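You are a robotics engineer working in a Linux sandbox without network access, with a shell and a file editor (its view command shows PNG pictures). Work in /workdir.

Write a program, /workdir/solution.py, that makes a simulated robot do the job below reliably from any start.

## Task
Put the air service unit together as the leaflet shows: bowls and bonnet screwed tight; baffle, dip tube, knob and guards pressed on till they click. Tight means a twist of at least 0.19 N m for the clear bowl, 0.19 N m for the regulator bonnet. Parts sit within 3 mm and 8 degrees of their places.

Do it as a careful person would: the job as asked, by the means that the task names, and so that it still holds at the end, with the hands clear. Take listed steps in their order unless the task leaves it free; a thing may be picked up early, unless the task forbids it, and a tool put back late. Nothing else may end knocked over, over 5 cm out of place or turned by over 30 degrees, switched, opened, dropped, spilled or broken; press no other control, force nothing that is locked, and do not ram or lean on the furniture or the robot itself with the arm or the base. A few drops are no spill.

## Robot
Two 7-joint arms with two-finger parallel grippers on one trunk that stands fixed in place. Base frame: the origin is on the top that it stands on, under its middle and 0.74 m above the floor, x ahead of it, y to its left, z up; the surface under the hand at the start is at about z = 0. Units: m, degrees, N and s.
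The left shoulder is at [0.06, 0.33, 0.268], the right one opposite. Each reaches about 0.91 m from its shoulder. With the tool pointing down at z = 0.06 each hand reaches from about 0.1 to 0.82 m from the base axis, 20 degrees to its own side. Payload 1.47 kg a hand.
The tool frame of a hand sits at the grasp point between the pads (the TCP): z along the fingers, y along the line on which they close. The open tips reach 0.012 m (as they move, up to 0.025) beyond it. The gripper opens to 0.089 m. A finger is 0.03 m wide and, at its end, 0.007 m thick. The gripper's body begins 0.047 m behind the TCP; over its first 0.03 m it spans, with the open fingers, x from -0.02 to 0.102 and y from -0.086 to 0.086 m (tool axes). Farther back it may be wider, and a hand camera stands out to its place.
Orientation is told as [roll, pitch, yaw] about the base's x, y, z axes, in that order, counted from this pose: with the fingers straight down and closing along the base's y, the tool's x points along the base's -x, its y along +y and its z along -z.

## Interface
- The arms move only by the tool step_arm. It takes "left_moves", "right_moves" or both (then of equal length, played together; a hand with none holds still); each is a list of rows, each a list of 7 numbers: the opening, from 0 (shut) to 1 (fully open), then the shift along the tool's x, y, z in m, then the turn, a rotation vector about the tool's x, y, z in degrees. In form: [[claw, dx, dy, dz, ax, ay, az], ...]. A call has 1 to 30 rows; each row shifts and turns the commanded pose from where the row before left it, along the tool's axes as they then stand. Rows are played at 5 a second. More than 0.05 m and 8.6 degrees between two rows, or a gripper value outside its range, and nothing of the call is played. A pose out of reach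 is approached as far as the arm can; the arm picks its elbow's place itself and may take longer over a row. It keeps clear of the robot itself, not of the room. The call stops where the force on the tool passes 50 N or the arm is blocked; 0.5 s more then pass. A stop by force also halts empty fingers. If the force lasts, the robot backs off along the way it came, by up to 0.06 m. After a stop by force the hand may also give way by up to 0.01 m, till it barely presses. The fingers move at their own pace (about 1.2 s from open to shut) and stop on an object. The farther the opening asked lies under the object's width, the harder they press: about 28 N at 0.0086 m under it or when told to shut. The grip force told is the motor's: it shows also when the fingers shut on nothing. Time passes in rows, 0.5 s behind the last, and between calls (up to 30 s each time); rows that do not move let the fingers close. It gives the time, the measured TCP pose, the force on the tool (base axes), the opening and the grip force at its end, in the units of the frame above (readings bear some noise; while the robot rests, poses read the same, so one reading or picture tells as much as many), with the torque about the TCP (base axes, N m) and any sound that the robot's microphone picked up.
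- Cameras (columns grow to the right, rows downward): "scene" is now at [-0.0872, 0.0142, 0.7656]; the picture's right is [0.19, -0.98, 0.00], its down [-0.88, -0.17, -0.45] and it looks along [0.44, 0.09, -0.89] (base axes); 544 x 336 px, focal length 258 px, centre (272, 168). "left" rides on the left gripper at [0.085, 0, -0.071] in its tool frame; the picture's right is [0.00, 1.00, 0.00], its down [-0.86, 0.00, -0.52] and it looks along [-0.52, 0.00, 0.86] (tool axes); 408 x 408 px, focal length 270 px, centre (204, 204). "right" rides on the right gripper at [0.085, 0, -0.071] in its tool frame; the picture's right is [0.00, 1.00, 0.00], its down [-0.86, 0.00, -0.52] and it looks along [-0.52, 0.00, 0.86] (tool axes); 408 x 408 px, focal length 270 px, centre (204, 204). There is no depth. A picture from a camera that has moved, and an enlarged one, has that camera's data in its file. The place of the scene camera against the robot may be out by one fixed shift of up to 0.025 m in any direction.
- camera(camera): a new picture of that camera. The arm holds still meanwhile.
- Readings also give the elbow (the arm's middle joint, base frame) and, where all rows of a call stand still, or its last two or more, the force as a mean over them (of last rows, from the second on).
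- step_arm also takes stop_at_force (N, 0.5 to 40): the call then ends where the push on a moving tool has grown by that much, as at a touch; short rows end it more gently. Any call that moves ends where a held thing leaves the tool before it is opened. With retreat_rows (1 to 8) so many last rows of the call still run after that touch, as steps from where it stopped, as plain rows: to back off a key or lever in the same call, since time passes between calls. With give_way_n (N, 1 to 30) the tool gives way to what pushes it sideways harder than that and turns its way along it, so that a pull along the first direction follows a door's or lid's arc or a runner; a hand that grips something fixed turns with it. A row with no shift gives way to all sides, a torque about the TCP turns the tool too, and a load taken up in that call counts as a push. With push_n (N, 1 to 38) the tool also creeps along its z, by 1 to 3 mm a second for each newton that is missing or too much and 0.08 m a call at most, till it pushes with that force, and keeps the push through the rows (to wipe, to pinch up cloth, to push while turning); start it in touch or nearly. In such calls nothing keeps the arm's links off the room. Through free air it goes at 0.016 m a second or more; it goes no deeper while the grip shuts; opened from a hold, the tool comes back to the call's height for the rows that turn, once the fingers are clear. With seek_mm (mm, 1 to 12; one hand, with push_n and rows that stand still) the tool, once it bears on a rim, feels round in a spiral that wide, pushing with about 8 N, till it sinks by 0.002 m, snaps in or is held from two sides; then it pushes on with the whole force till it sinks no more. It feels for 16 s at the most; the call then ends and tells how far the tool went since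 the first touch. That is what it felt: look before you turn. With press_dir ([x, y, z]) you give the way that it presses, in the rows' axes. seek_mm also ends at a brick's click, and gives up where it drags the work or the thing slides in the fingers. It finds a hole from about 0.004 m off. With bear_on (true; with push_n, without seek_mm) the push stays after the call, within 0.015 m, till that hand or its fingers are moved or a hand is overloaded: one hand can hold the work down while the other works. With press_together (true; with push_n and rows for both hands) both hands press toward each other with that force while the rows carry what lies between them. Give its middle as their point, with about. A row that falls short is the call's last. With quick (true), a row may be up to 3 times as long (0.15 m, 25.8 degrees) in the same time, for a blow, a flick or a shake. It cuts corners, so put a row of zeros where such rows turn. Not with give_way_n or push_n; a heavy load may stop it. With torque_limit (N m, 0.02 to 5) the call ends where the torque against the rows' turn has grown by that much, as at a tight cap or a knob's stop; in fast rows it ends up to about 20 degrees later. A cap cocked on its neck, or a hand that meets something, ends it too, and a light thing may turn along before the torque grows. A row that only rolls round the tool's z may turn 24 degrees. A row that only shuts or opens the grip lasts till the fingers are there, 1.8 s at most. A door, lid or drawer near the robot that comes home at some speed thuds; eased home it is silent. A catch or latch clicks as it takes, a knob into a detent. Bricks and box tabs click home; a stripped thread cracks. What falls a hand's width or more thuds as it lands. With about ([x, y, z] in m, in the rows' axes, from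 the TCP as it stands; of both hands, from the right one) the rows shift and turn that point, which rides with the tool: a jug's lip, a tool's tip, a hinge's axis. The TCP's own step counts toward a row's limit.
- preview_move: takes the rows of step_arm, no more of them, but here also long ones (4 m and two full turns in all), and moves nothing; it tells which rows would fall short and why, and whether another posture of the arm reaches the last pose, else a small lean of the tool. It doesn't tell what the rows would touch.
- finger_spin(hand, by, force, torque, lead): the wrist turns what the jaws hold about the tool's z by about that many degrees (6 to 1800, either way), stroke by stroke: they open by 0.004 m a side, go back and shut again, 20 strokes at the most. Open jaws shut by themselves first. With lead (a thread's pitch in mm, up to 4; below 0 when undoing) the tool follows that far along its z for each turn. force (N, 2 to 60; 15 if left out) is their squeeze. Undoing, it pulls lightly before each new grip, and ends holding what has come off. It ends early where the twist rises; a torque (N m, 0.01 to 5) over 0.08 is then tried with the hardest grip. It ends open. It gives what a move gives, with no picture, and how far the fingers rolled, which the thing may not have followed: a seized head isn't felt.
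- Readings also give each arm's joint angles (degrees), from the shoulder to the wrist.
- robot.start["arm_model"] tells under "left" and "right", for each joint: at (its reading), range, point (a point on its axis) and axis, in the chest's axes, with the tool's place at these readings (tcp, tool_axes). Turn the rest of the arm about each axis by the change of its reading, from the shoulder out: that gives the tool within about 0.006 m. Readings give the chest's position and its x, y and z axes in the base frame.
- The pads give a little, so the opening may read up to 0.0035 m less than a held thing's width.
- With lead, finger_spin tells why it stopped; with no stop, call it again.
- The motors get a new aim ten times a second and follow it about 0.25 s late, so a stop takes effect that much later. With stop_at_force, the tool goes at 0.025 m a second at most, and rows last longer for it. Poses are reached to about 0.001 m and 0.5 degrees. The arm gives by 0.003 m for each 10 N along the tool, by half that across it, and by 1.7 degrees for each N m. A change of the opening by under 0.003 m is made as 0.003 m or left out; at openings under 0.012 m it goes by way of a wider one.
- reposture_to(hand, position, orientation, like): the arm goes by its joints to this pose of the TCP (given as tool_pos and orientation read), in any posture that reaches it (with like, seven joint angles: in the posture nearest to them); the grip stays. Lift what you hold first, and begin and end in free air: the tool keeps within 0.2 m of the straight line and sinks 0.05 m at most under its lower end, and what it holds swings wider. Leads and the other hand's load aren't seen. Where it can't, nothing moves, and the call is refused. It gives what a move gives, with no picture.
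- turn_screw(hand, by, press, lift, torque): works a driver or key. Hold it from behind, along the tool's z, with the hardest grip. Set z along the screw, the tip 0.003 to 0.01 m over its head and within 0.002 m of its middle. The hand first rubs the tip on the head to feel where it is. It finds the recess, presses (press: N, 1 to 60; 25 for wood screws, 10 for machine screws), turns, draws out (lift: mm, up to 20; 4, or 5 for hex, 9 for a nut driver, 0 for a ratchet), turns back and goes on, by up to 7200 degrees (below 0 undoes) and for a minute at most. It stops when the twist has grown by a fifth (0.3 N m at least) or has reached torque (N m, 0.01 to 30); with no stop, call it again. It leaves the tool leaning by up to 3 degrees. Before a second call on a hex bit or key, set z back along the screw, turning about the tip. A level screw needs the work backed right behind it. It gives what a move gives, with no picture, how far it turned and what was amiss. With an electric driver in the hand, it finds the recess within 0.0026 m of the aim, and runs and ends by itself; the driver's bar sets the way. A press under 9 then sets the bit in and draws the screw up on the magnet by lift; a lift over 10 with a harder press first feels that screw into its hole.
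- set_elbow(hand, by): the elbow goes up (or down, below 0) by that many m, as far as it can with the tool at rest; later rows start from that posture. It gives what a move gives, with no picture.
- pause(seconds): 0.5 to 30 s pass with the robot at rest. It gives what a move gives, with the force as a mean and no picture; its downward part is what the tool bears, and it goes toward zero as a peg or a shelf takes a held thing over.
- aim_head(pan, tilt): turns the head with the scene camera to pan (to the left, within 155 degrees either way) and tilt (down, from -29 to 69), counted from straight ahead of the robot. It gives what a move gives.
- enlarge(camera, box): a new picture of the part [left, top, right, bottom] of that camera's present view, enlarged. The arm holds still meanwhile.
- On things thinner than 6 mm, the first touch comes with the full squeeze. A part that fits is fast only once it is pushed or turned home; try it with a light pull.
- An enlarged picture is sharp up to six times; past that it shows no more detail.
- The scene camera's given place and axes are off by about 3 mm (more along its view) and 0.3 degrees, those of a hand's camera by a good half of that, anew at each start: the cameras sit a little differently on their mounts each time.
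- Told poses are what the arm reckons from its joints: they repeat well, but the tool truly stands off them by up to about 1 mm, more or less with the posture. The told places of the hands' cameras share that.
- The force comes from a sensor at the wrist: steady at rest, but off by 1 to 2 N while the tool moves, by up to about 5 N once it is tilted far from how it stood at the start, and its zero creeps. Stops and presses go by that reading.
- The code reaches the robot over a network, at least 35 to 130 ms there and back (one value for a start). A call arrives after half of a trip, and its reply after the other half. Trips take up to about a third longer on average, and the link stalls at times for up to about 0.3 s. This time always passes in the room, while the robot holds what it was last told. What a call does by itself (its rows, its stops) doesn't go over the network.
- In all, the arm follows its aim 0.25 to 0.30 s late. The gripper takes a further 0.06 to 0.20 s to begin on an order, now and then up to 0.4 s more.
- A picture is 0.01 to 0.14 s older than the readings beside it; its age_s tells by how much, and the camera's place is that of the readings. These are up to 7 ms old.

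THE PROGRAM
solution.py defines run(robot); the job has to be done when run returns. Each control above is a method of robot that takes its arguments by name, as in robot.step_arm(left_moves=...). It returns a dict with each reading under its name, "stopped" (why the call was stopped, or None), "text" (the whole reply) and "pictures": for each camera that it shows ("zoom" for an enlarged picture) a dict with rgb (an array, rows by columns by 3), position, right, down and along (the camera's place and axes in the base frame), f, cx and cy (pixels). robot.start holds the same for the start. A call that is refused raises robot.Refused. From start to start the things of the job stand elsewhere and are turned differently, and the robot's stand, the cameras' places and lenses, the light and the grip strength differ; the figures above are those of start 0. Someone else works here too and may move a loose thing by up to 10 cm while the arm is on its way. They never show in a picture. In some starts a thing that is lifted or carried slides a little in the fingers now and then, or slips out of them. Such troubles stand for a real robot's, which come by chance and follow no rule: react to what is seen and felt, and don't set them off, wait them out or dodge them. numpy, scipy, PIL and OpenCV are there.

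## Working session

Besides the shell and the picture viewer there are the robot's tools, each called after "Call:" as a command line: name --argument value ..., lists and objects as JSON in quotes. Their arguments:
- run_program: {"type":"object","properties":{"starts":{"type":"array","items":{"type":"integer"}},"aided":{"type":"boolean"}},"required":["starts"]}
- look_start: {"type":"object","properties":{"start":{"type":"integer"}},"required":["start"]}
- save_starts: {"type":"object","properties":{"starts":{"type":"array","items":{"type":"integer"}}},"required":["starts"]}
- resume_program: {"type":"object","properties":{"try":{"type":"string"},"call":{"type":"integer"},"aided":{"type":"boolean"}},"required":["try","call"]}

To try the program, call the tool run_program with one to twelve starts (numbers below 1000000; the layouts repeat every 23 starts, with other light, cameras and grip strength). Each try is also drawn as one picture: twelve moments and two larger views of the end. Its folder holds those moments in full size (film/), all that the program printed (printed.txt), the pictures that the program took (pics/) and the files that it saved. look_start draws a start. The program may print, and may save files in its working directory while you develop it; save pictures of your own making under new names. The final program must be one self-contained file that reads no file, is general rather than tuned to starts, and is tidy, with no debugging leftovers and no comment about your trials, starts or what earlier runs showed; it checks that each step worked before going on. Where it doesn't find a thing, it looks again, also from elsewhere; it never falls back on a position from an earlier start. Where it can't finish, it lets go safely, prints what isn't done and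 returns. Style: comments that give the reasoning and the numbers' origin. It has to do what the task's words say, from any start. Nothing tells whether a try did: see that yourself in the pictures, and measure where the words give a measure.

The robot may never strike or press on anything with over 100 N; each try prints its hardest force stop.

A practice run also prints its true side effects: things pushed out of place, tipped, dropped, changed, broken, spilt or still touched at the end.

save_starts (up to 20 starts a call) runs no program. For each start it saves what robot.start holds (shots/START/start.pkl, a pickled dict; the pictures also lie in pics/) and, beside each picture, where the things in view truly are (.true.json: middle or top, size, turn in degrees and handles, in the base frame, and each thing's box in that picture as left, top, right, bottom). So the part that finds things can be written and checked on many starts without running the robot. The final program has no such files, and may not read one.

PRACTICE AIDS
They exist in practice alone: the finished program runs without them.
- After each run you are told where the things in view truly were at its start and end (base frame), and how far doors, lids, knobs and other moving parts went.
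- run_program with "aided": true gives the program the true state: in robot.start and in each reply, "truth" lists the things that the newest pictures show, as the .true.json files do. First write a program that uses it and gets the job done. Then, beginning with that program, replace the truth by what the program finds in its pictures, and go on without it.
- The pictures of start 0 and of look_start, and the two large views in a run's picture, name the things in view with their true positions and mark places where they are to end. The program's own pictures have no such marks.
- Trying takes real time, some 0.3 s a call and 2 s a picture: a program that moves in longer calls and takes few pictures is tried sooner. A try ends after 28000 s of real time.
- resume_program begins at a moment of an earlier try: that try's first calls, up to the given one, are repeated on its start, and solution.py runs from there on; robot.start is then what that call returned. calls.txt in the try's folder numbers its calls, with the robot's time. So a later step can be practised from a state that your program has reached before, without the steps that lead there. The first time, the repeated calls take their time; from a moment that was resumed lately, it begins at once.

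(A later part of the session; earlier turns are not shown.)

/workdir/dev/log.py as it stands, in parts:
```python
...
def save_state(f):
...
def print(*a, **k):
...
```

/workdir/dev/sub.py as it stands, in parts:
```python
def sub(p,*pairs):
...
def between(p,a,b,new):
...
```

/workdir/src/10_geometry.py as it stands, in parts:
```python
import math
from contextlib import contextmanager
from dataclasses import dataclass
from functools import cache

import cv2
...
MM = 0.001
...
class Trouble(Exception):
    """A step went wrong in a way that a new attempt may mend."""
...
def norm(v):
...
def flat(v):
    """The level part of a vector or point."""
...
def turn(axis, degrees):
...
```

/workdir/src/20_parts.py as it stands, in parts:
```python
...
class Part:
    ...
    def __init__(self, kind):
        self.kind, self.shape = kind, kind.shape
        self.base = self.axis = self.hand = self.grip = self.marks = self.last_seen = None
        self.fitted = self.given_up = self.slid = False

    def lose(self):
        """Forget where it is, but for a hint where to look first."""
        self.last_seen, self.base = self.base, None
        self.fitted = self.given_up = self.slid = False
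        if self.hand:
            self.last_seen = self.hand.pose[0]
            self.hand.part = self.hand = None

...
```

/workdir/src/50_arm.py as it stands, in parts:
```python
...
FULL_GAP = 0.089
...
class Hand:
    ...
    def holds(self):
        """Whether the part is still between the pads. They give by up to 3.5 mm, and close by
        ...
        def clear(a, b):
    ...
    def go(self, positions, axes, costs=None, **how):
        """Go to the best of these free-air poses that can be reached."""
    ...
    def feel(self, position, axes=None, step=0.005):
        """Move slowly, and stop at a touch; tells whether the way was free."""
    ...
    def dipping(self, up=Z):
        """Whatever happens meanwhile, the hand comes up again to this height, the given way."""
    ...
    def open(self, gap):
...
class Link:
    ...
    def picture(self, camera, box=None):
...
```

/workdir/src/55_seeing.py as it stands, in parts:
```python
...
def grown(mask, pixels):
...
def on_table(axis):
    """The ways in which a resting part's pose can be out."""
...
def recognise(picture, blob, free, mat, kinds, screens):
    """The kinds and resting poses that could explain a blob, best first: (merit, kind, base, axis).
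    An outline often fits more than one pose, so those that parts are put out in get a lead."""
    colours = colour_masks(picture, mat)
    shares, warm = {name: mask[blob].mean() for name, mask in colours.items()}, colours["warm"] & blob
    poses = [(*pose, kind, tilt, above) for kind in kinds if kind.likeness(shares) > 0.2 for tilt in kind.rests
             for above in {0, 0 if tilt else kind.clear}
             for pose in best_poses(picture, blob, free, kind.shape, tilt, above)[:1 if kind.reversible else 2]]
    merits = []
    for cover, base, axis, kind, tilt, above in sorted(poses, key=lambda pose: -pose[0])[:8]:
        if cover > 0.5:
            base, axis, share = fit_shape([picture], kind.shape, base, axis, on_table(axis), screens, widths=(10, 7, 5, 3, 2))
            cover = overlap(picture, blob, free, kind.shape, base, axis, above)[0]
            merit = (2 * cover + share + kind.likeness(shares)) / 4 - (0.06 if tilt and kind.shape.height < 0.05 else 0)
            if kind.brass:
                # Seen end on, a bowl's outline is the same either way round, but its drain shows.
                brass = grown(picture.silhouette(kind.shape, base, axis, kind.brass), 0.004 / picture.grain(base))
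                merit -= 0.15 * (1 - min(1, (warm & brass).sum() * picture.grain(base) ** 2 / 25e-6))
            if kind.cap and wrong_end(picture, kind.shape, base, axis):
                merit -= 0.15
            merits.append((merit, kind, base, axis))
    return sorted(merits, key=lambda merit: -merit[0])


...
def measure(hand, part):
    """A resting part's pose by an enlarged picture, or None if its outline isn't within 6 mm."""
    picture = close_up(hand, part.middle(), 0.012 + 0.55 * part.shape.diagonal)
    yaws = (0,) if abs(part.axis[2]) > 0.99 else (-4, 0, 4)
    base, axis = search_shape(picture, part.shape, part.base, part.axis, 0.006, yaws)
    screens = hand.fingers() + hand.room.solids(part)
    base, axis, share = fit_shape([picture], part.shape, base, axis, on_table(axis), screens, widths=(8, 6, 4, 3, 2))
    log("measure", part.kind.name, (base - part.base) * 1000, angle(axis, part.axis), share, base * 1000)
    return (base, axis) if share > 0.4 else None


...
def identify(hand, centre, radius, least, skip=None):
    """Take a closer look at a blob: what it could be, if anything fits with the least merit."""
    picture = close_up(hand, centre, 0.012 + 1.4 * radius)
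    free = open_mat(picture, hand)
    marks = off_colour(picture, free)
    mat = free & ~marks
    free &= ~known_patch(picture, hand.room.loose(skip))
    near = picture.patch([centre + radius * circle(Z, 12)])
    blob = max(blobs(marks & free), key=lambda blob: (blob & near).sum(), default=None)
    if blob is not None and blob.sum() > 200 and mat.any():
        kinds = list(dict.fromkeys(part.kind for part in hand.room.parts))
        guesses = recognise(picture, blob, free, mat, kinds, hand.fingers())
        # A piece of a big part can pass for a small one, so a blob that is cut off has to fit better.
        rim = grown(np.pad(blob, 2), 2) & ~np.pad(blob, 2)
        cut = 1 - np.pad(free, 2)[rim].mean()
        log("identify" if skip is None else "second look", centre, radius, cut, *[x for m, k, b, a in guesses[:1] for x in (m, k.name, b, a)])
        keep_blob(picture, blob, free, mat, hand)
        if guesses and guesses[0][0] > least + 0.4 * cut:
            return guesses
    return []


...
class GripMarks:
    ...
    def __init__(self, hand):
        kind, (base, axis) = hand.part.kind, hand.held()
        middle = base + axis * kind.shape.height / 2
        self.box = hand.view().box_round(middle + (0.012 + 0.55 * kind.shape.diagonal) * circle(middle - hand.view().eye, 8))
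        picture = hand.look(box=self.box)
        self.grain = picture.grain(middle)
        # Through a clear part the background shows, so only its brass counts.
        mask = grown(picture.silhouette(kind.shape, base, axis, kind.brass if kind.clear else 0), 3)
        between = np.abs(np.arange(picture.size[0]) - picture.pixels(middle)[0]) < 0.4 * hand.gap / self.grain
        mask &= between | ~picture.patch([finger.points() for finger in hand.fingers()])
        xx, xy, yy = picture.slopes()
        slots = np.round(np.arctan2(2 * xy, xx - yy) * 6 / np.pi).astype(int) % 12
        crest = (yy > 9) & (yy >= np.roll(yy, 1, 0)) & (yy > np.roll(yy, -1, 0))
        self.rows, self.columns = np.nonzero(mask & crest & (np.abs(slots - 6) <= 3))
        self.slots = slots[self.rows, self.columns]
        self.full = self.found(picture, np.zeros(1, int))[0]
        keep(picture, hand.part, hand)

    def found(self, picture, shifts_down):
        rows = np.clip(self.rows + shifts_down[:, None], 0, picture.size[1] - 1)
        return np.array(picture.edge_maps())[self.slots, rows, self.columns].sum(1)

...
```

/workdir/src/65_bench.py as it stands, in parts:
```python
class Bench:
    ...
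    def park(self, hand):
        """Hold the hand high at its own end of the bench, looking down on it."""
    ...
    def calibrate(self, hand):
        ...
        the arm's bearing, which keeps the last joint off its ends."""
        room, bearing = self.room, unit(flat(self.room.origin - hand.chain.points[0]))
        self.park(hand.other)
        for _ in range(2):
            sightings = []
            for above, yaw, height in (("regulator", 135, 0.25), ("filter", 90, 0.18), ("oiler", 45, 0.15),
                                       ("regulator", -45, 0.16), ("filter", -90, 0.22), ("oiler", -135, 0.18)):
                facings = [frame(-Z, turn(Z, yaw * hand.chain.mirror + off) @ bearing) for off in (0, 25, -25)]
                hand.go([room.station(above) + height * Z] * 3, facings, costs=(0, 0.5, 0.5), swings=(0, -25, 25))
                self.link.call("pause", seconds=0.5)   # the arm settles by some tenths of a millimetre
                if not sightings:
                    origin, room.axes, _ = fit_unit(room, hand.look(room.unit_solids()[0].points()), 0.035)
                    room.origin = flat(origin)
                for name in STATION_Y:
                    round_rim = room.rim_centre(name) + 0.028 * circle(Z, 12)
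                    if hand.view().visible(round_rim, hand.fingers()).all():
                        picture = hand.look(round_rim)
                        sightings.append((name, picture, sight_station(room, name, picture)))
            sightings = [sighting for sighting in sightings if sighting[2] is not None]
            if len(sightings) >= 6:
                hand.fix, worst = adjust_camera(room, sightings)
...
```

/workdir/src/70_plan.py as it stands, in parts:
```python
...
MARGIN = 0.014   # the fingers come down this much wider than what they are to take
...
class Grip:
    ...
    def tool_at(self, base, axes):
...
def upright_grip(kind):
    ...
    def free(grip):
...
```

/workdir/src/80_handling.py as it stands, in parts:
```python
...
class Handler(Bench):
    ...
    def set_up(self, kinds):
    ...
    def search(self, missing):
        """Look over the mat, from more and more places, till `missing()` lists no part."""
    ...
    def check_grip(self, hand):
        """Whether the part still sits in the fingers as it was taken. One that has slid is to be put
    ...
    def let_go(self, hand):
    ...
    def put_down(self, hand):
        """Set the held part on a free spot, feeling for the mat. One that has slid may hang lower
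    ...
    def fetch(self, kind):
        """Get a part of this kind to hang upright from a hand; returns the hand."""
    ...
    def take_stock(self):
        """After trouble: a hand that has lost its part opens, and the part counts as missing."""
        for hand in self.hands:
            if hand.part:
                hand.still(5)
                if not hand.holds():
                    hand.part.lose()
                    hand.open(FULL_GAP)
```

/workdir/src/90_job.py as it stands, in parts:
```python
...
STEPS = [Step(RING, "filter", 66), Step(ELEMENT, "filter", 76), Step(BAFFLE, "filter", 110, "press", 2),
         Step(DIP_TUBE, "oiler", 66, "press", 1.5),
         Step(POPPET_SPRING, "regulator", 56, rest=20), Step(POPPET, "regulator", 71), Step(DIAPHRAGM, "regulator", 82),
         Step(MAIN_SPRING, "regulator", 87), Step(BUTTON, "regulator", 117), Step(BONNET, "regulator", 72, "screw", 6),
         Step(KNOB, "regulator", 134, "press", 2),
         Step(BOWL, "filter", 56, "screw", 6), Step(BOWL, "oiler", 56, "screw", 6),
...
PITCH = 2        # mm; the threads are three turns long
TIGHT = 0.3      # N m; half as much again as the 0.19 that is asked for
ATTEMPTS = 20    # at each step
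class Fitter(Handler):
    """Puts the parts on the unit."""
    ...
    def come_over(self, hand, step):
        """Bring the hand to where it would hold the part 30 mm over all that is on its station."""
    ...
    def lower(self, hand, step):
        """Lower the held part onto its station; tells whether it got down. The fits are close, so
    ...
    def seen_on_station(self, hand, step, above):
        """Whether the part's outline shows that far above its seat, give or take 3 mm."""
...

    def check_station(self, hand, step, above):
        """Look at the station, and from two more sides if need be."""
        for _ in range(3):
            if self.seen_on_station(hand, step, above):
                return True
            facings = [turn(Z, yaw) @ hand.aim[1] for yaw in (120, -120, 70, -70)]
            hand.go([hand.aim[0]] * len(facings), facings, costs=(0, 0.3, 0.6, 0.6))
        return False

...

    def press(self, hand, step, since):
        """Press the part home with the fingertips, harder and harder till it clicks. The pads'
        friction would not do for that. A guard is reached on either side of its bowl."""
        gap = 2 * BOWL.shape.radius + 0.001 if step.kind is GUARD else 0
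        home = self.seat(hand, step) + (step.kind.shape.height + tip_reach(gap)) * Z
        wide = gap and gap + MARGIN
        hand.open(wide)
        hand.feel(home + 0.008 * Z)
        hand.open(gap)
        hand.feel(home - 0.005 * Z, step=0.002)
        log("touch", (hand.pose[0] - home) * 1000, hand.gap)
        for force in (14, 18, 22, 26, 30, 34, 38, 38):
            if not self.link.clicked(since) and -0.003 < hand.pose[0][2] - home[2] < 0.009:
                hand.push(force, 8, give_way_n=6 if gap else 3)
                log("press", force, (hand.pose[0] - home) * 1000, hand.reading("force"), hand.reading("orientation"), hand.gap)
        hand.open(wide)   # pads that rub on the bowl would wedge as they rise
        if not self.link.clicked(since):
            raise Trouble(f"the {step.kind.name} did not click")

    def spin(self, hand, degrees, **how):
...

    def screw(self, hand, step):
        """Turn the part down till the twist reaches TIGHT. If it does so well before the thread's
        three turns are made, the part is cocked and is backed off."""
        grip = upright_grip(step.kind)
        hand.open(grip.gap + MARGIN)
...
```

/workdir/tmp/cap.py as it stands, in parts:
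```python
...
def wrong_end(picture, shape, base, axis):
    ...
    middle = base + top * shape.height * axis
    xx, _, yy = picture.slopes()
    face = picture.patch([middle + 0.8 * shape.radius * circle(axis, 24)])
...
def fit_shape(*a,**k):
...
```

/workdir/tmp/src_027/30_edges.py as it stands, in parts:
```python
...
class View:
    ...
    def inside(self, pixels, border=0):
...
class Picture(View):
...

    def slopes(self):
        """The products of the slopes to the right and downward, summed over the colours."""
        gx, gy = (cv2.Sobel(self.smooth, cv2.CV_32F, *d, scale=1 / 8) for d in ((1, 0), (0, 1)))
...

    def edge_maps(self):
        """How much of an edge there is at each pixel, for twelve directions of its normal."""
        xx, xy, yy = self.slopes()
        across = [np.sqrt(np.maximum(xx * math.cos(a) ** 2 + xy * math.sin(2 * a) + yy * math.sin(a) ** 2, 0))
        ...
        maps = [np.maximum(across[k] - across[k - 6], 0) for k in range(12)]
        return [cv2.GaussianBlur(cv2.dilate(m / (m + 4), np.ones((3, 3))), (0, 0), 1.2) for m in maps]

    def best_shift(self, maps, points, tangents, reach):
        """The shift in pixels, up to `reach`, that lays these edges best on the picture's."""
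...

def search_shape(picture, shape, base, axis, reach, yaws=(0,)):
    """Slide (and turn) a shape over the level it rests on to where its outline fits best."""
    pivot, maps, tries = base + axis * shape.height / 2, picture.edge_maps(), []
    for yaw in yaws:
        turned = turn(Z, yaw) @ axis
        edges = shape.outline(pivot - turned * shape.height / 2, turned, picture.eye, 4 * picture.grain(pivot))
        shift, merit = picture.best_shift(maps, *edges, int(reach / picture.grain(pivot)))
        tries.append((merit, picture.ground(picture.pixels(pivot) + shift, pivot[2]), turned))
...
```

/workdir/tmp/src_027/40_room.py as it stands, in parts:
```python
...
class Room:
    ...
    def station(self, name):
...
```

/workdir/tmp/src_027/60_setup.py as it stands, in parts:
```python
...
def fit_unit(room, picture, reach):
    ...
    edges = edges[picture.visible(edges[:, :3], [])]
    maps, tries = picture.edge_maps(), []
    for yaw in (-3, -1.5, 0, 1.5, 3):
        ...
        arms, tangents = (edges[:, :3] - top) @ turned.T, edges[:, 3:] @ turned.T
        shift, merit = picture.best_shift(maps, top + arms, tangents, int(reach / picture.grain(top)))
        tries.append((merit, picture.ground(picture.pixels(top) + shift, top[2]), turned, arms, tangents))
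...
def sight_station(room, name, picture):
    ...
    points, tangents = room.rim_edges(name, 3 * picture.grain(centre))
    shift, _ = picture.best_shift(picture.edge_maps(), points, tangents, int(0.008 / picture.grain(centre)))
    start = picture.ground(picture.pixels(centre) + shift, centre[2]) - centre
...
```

View /workdir/pics/a.png

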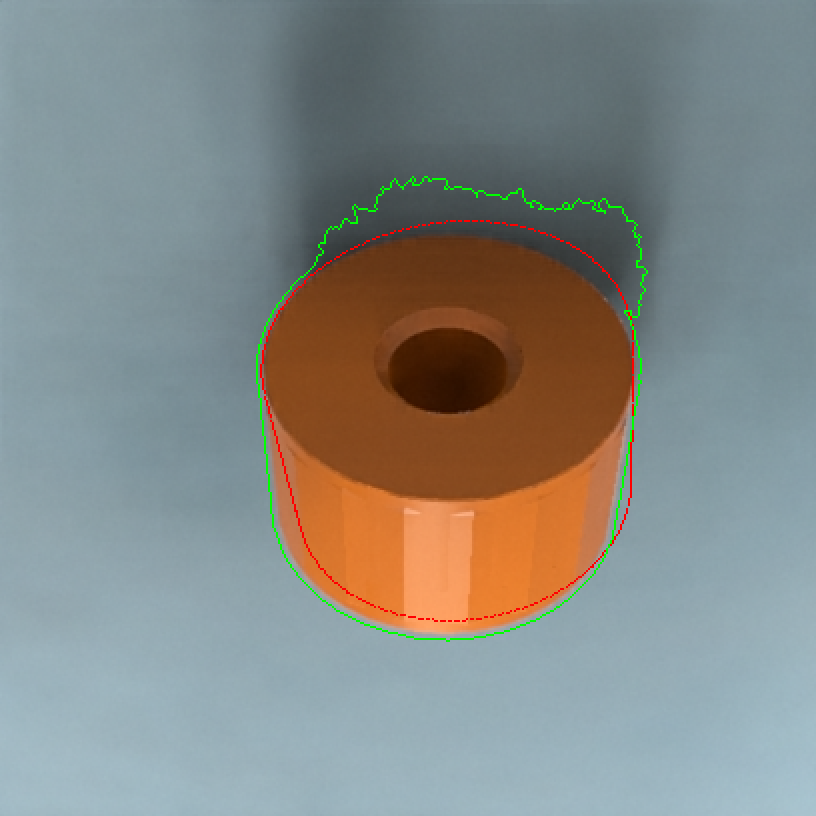

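```bash
cd /workdir && cat > tmp/ed.py <<'EOF'
exec(open('/workdir/dev/sub.py').read())
sub('10_geometry.py',("from functools import cache\n","from functools import cache, cached_property\n"))
sub('30_edges.py',
("    def slopes(self):\n","    @cached_property\n    def slopes(self):\n"),
("    def edge_maps(self):\n","    @cached_property\n    def edge_maps(self):\n"),
("xx, xy, yy = self.slopes()","xx, xy, yy = self.slopes"),
("def best_shift(self, maps, points, tangents, reach):","def best_shift(self, points, tangents, reach):"),
("for m in maps]\n        votes","for m in self.edge_maps]\n        votes"),
("""def search_shape(picture, shape, base, axis, reach, yaws=(0,)):
    \"\"\"Slide (and turn) a shape over the level it rests on to where its outline fits best.\"\"\"
    pivot, maps, tries = base + axis * shape.height / 2, picture.edge_maps(), []
    for yaw in yaws:
""","""def search_shape(picture, shape, base, axis, reach):
    \"\"\"Slide (and turn) a shape over the level it rests on to where its outline fits best.\"\"\"
    pivot, tries = base + axis * shape.height / 2, []
    for yaw in (0,) if abs(axis[2]) > 0.99 else (0, -4, 4):
"""),
("picture.best_shift(maps, *edges,","picture.best_shift(*edges,"))
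sub('55_seeing.py',
("xx, _, yy = picture.slopes()","xx, _, yy = picture.slopes"),
("xx, xy, yy = picture.slopes()","xx, xy, yy = picture.slopes"),
("np.array(picture.edge_maps())","np.array(picture.edge_maps)"),
("""    yaws = (0,) if abs(part.axis[2]) > 0.99 else (-4, 0, 4)
    base, axis = search_shape(picture, part.shape, part.base, part.axis, 0.006, yaws)
""","""    base, axis = search_shape(picture, part.shape, part.base, part.axis, 0.006)
"""),
("""            base, axis, share = fit_shape([picture], kind.shape, base, axis, on_table(axis), screens, widths=(10, 7, 5, 3, 2))
""","""            base, axis = search_shape(picture, kind.shape, base, axis, 0.003)   # a tinted shadow can swell the blob
            base, axis, share = fit_shape([picture], kind.shape, base, axis, on_table(axis), screens, widths=(10, 7, 5, 3, 2))
"""))
sub('60_setup.py',
("maps, tries = picture.edge_maps(), []","tries = []"),
("picture.best_shift(maps, top","picture.best_shift(top"),
("picture.best_shift(picture.edge_maps(), points","picture.best_shift(points"))
EOF
python3 tmp/ed.py && ./build.sh dev/log.py && python3 tmp/cap.py 027_start5/b459 | tail -2 && ls runs/02[67]*/b*.pkl | wc -l; (timeout 550 python3 dev/t_rec.py '026_start[0-2]' > tmp/reca.txt 2>&1 &) ; time timeout 550 python3 dev/t_rec.py '027_start1[0-3]' ; sleep 20; cat tmp/reca.txt
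```

```text
2172 solution.py
   fit 0.022 [-0.  1.  0.] 1.0
588
027_start10/b061 bowl 0.79 cut 0.18 reject ok
027_start10/b067 bowl 0.63 cut 0.48 reject WRONG clear bowl 10mm tilt 90
027_start10/b079 knob 0.55 cut 0.37 reject WRONG clear bowl 22mm tilt 90
027_start12/b068 None 0.00 cut 0.01 reject ?
027_start12/b069 poppet spring 0.47 cut 0.00 reject WRONG spring button 111mm tilt 0
027_start12/b071 guard 0.68 cut 0.35 reject WRONG bowl guard 15mm tilt 90
027_start12/b076 None 0.00 cut 0.00 reject ?
027_start12/b077 bowl 0.34 cut 0.22 reject WRONG main spring 31mm tilt 0
027_start12/b081 bowl 0.49 cut 0.49 reject WRONG dip tube 219mm tilt 94
027_start12/b084 poppet spring 0.49 cut 0.01 reject WRONG poppet spring 56mm tilt 0
027_start12/b085 bowl 0.30 cut 0.33 reject WRONG main spring 41mm tilt 0
027_start12/b093 bowl 0.68 cut 0.57 reject WRONG spring button 64mm tilt 0
027_start12/b094 bowl 0.57 cut 0.55 reject WRONG spring button 91mm tilt 0
027_start12/b228 spring button 0.61 cut 0.60 reject WRONG main spring 32mm tilt 0
027_start12/b345 None 0.00 cut 0.42 reject ?
027_start12/b346 None 0.00 cut 0.45 reject ?
027_start12/b347 main spring 0.63 cut 0.40 reject WRONG main spring 9mm tilt 0
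027_start12/b349 None 0.00 cut 0.00 reject ?
027_start12/b353 bowl 0.48 cut 0.40 reject WRONG dip tube 52mm tilt 0
027_start12/b477 None 0.00 cut 0.31 reject ?
027_start12/b485 None 0.00 cut 0.27 reject ?
027_start12/b674 guard 0.96 cut 0.15 ACCEPT ?
027_start12/b699 guard 0.98 cut 0.00 ACCEPT ?
027_start13/b070 poppet spring 0.85 cut 0.31 ACCEPT WRONG regulator bonnet 31mm tilt 100
027_start13/b579 guard 0.97 cut 0.00 ACCEPT ?
027_start13/b597 guard 0.94 cut 0.00 ACCEPT ?
100 [(np.float64(0.72), 'poppet'), (np.float64(0.76), 'poppet spring'), (np.float64(0.77), 'poppet'), (np.float64(0.79), 'bonnet'), (np.float64(0.81), 'guard'), (np.float64(0.84), 'dip tube'), (np.float64(0.85), 'swirl ring'), (np.float64(0.86), 'main spring'), (np.float64(0.86), 'poppet spring'), (np.float64(0.87), 'bonnet'), (np.float64(0.87), 'bonnet'), (np.float64(0.87), 'bowl')]
/026_start0/b066 None 0.00 cut 0.25 reject ?
/026_start1/b071 poppet spring 0.74 cut 0.14 reject ok
/026_start1/b169 spring button 0.78 cut 0.60 reject WRONG brass poppet 116mm tilt 0
/026_start1/b607 guard 0.91 cut 0.47 ACCEPT WRONG bowl guard 11mm tilt 90
/026_start2/b063 poppet 0.81 cut 0.47 reject WRONG filter element 6mm tilt 0
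/026_start2/b079 bowl 0.40 cut 0.57 reject WRONG regulator knob 184mm tilt 0
/026_start2/b080 None 0.00 cut 0.51 reject ?
/026_start2/b081 None 0.00 cut 0.53 reject ?
/026_start2/b088 None 0.00 cut 0.51 reject ?
/026_start2/b233 spring button 0.77 cut 0.55 reject WRONG main spring 79mm tilt 0
/026_start2/b507 None 0.00 cut 0.19 reject ?
97 [(np.float64(0.8), 'bowl'), (np.float64(0.82), 'bowl'), (np.float64(0.82), 'swirl ring'), (np.float64(0.83), 'bowl'), (np.float64(0.84), 'poppet'), (np.float64(0.84), 'poppet'), (np.float64(0.85), 'bowl'), (np.float64(0.85), 'spring button'), (np.float64(0.86), 'bonnet'), (np.float64(0.86), 'bowl'), (np.float64(0.86), 'poppet'), (np.float64(0.87), 'bonnet')]Traceback (most recent call last):
  File "/workdir/tmp/cap.py", line 17, in <module>
    gs=recognise(pic,blob,free,mat,list(K.values()),[])
  File "<string>", line 1139, in recognise
  File "/workdir/tmp/cap.py", line 7, in wrong_end
    xx, _, yy = picture.slopes()
                ~~~~~~~~~~~~~~^^
TypeError: 'tuple' object is not callable

real	0m23.774s
user	0m22.964s
sys	0m0.698s
```

```bash
cd /workdir && sed -i 's/picture.slopes()/picture.slopes/' tmp/cap.py && python3 tmp/cap.py 027_start13/b070 | tail -2 | cut -c1-400; grep -h "^#70 \|^#69 " runs/027_start13/log.txt | cut -c1-250
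```

```text
[(np.float64(0.85), 'poppet spring', array([0., 0., 1.]), np.float64(0.79)), (np.float64(0.85), 'spring button', array([0.06, 1.  , 0.  ]), np.float64(0.91)), (np.float64(0.82), 'spring button', array([-0.04, -1.  ,  0.  ]), np.float64(0.89)), (np.float64(0.75), 'poppet spring', array([0.99, 0.11, 0.  ]), np.float64(0.78)), (np.float64(0.68), 'poppet', array([0., 0., 1.]), np.float64(0.79)), (np.f
[{'name': 'regulator knob', 'centre': [0.347, -0.277, 0.011], 'size': [0.038, 0.038, 0.022], 'yaw': 85.0, 'tilt': 0, 'foot_top_z': [0.0, 0.022]}] [ 0.44579353 -0.21957684  0.46970904]
#70 identify [0.4879, -0.2191, 0.01] 0.0079 0.7684 0.3059 poppet spring [0.4853, -0.2204, 0.0073] [0.9999, -0.0152, 0.0]
```

View /workdir/pics/a.png

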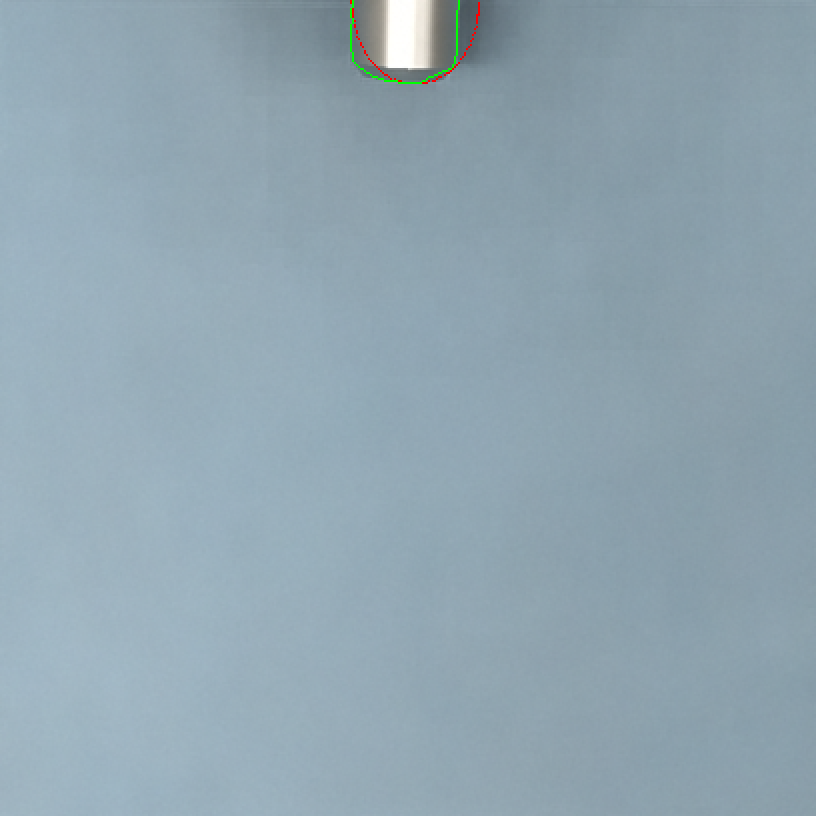

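```bash
cd /workdir && cat > tmp/ed.py <<'EOF'
exec(open('/workdir/dev/sub.py').read())
sub('55_seeing.py',
("""    if blob is not None and blob.sum() > 200 and mat.any():
""","""    if blob is not None and blob.sum() > 200 and mat.any() and picture.inside(np.argwhere(blob)[:, ::-1], 1).all():
"""),
("""        rim = grown(np.pad(blob, 2), 2) & ~np.pad(blob, 2)
        cut = 1 - np.pad(free, 2)[rim].mean()
""","""        cut = 1 - free[grown(blob, 2) & ~blob].mean()
"""))
sub('20_parts.py',
("""        self.fitted = self.given_up = self.slid = False

    def lose(self):""","""        self.fitted = self.given_up = self.slid = False
        self.turned = 0   # degrees that it has been screwed on by

    def lose(self):"""),
("""        self.last_seen, self.base = self.base, None
""","""        self.last_seen, self.base, self.turned = self.base, None, 0
"""))
sub('65_bench.py',
("""                hand.go([room.station(above) + height * Z] * 3, facings, costs=(0, 0.5, 0.5), swings=(0, -25, 25))
""","""                try:
                    hand.go([room.station(above) + height * Z] * 3, facings, costs=(0, 0.5, 0.5), swings=(0, -25, 25))
                except NoWay:
                    continue
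"""))
sub('80_handling.py',
("""                    hand.part.lose()
                    hand.open(FULL_GAP)
""","""                    hand.part.lose()
                    hand.open(FULL_GAP)

    def withdraw(self):
        \"\"\"Put down what is still held, and take the hands clear.\"\"\"
        for hand in sorted(self.hands, key=lambda hand: hand.part is None) * 3 if self.room else ():
            try:
                if hand.part:
                    hand.pick.lean_down = hand.pick.lean
                    self.put_down(hand)
                self.park(hand)
            except Trouble:
                self.take_stock()
        for hand in self.hands:
            if hand.part:   # no free spot is to be had: it goes on whatever is under it
                with hand.dipping():
                    hand.feel(flat(hand.aim[0]))
                    self.let_go(hand)
"""))
between('90_job.py',"    def check_station(self, hand, step, above):","    def press(self, hand, step, since):",'''    def check_station(self, hand, step, part, above, felt):
        """Look for the part on its station, from two more sides if need be, and then on the mat.
        If it shows in neither place, what was felt decides."""
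        for _ in range(3):
            if self.seen_on_station(hand, step, above):
                return
            facings = [turn(Z, yaw) @ hand.aim[1] for yaw in (120, -120, 70, -70)]
            with suppress(NoWay):
                hand.go([hand.aim[0]] * len(facings), facings, costs=(0, 0.3, 0.6, 0.6))
        seat = part.base
        part.lose()
        self.search(lambda: [part] * (part.base is None))
        if part.base is not None or not felt:
            raise Trouble(f"the {step.kind.name} did not stay on the unit")
        part.base, part.axis, part.fitted = seat, Z, True

    def place(self, step):
        """Fetch a part and leave it on its station; returns the hand and the part."""
        hand = self.fetch(step.kind)
        part = hand.part
        self.come_over(hand, step)
        if not self.check_grip(hand):
            raise Trouble(f"the {step.kind.name} has slid in the fingers")
        save_state(self)
        with hand.dipping():
            if not self.lower(hand, step):
                part.slid, hand.pick.lean_down = True, 0
                raise Trouble(f"the {step.kind.name} does not go down")
            felt = hand.holds()
            self.let_go(hand)
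        part.base, part.axis, part.fitted = self.room.station(step.station) + step.seat * MM * Z, Z, True
        hand.open(FULL_GAP)
        self.check_station(hand, step, part, step.rest if step.how != "set" else 0, felt)
        return hand, part

''')
between('90_job.py',"    def screw(self, hand, step):",None,'''    def screw(self, hand, step, part):
        """Turn the part down till the twist reaches TIGHT. If it does so well before the thread's
        three turns are made, the part is cocked and is backed off."""
        grip, tight = upright_grip(step.kind), False
        hand.open(grip.gap + MARGIN)
        if not hand.feel(grip.tool_at(self.seat(hand, step, max(0, step.rest - PITCH * part.turned / 360)), hand.aim[1])):
            raise Trouble(f"the fingers can't get round the {step.kind.name}")
        for _ in range(4):
            if not tight:
                rolled, tight = self.spin(hand, 1440, torque=TIGHT)
                part.turned += rolled
        if not tight:
            raise Trouble(f"the {step.kind.name} did not take its thread")
        if part.turned < 2.4 * 360:
            self.spin(hand, -part.turned - 180, torque=2 * TIGHT)
            part.turned = 0
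            hand.open(grip.gap + MARGIN)
            raise Trouble(f"the {step.kind.name} jammed in its thread")

    def fasten(self, hand, step, part, since):
        with hand.dipping():
            if step.how == "press":
                self.press(hand, step, since)
            else:
                self.screw(hand, step, part)
        hand.open(FULL_GAP)
        self.check_station(hand, step, part, 0, True)

    def complete(self, step):
        hand = part = since = None
        for attempt in range(ATTEMPTS):
            save_state(self)
            try:
                if not (part and part.fitted):
                    since = len(self.link.sounds)
                    hand, part = self.place(step)
                if step.how != "set":
                    if attempt or norm(flat(hand.aim[0] - self.seat(hand, step))) > 0.01:
                        self.come_over(hand, step)
                    self.fasten(hand, step, part, since)
                return
            except Trouble as trouble:
                print(f"{step.kind.name}: {trouble}")
                self.take_stock()
        raise Trouble(f"gave up on the {step.kind.name}")


def run(robot):
    fitter, to_do = Fitter(robot), list(STEPS)
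    try:
        fitter.set_up([step.kind for step in STEPS])
        while to_do:
            fitter.complete(to_do[0])
            to_do.pop(0)
    except Trouble as trouble:
        print(f"Stopped: {trouble}. Not done:", ", ".join(f"{step.kind.name} on the {step.station}" for step in to_do))
    else:
        print("The unit is put together.")
    finally:
        fitter.withdraw()
''')
sub('10_geometry.py',("from contextlib import contextmanager\n","from contextlib import contextmanager, suppress\n"))
EOF
python3 tmp/ed.py && ./build.sh dev/log.py && python3 tmp/cap.py 027_start5/b459 | tail -2 | cut -c1-200
```

```text
2202 solution.py
[(np.float64(0.86), 'knob', array([ 0., -1.,  0.]), np.float64(0.83)), (np.float64(0.71), 'knob', array([-0.,  1.,  0.]), np.float64(0.83)), (np.float64(0.63), 'knob', array([ 0.,  0., -1.]), np.float
[{'name': 'regulator knob', 'centre': [0.352, -0.35, 0.019], 'size': [0.038, 0.038, 0.022], 'yaw': -180.0, 'tilt': 90, 'foot_top_z': [-0.008, 0.046]}] [ 0.34858619 -0.2271324   0.13910091]
```

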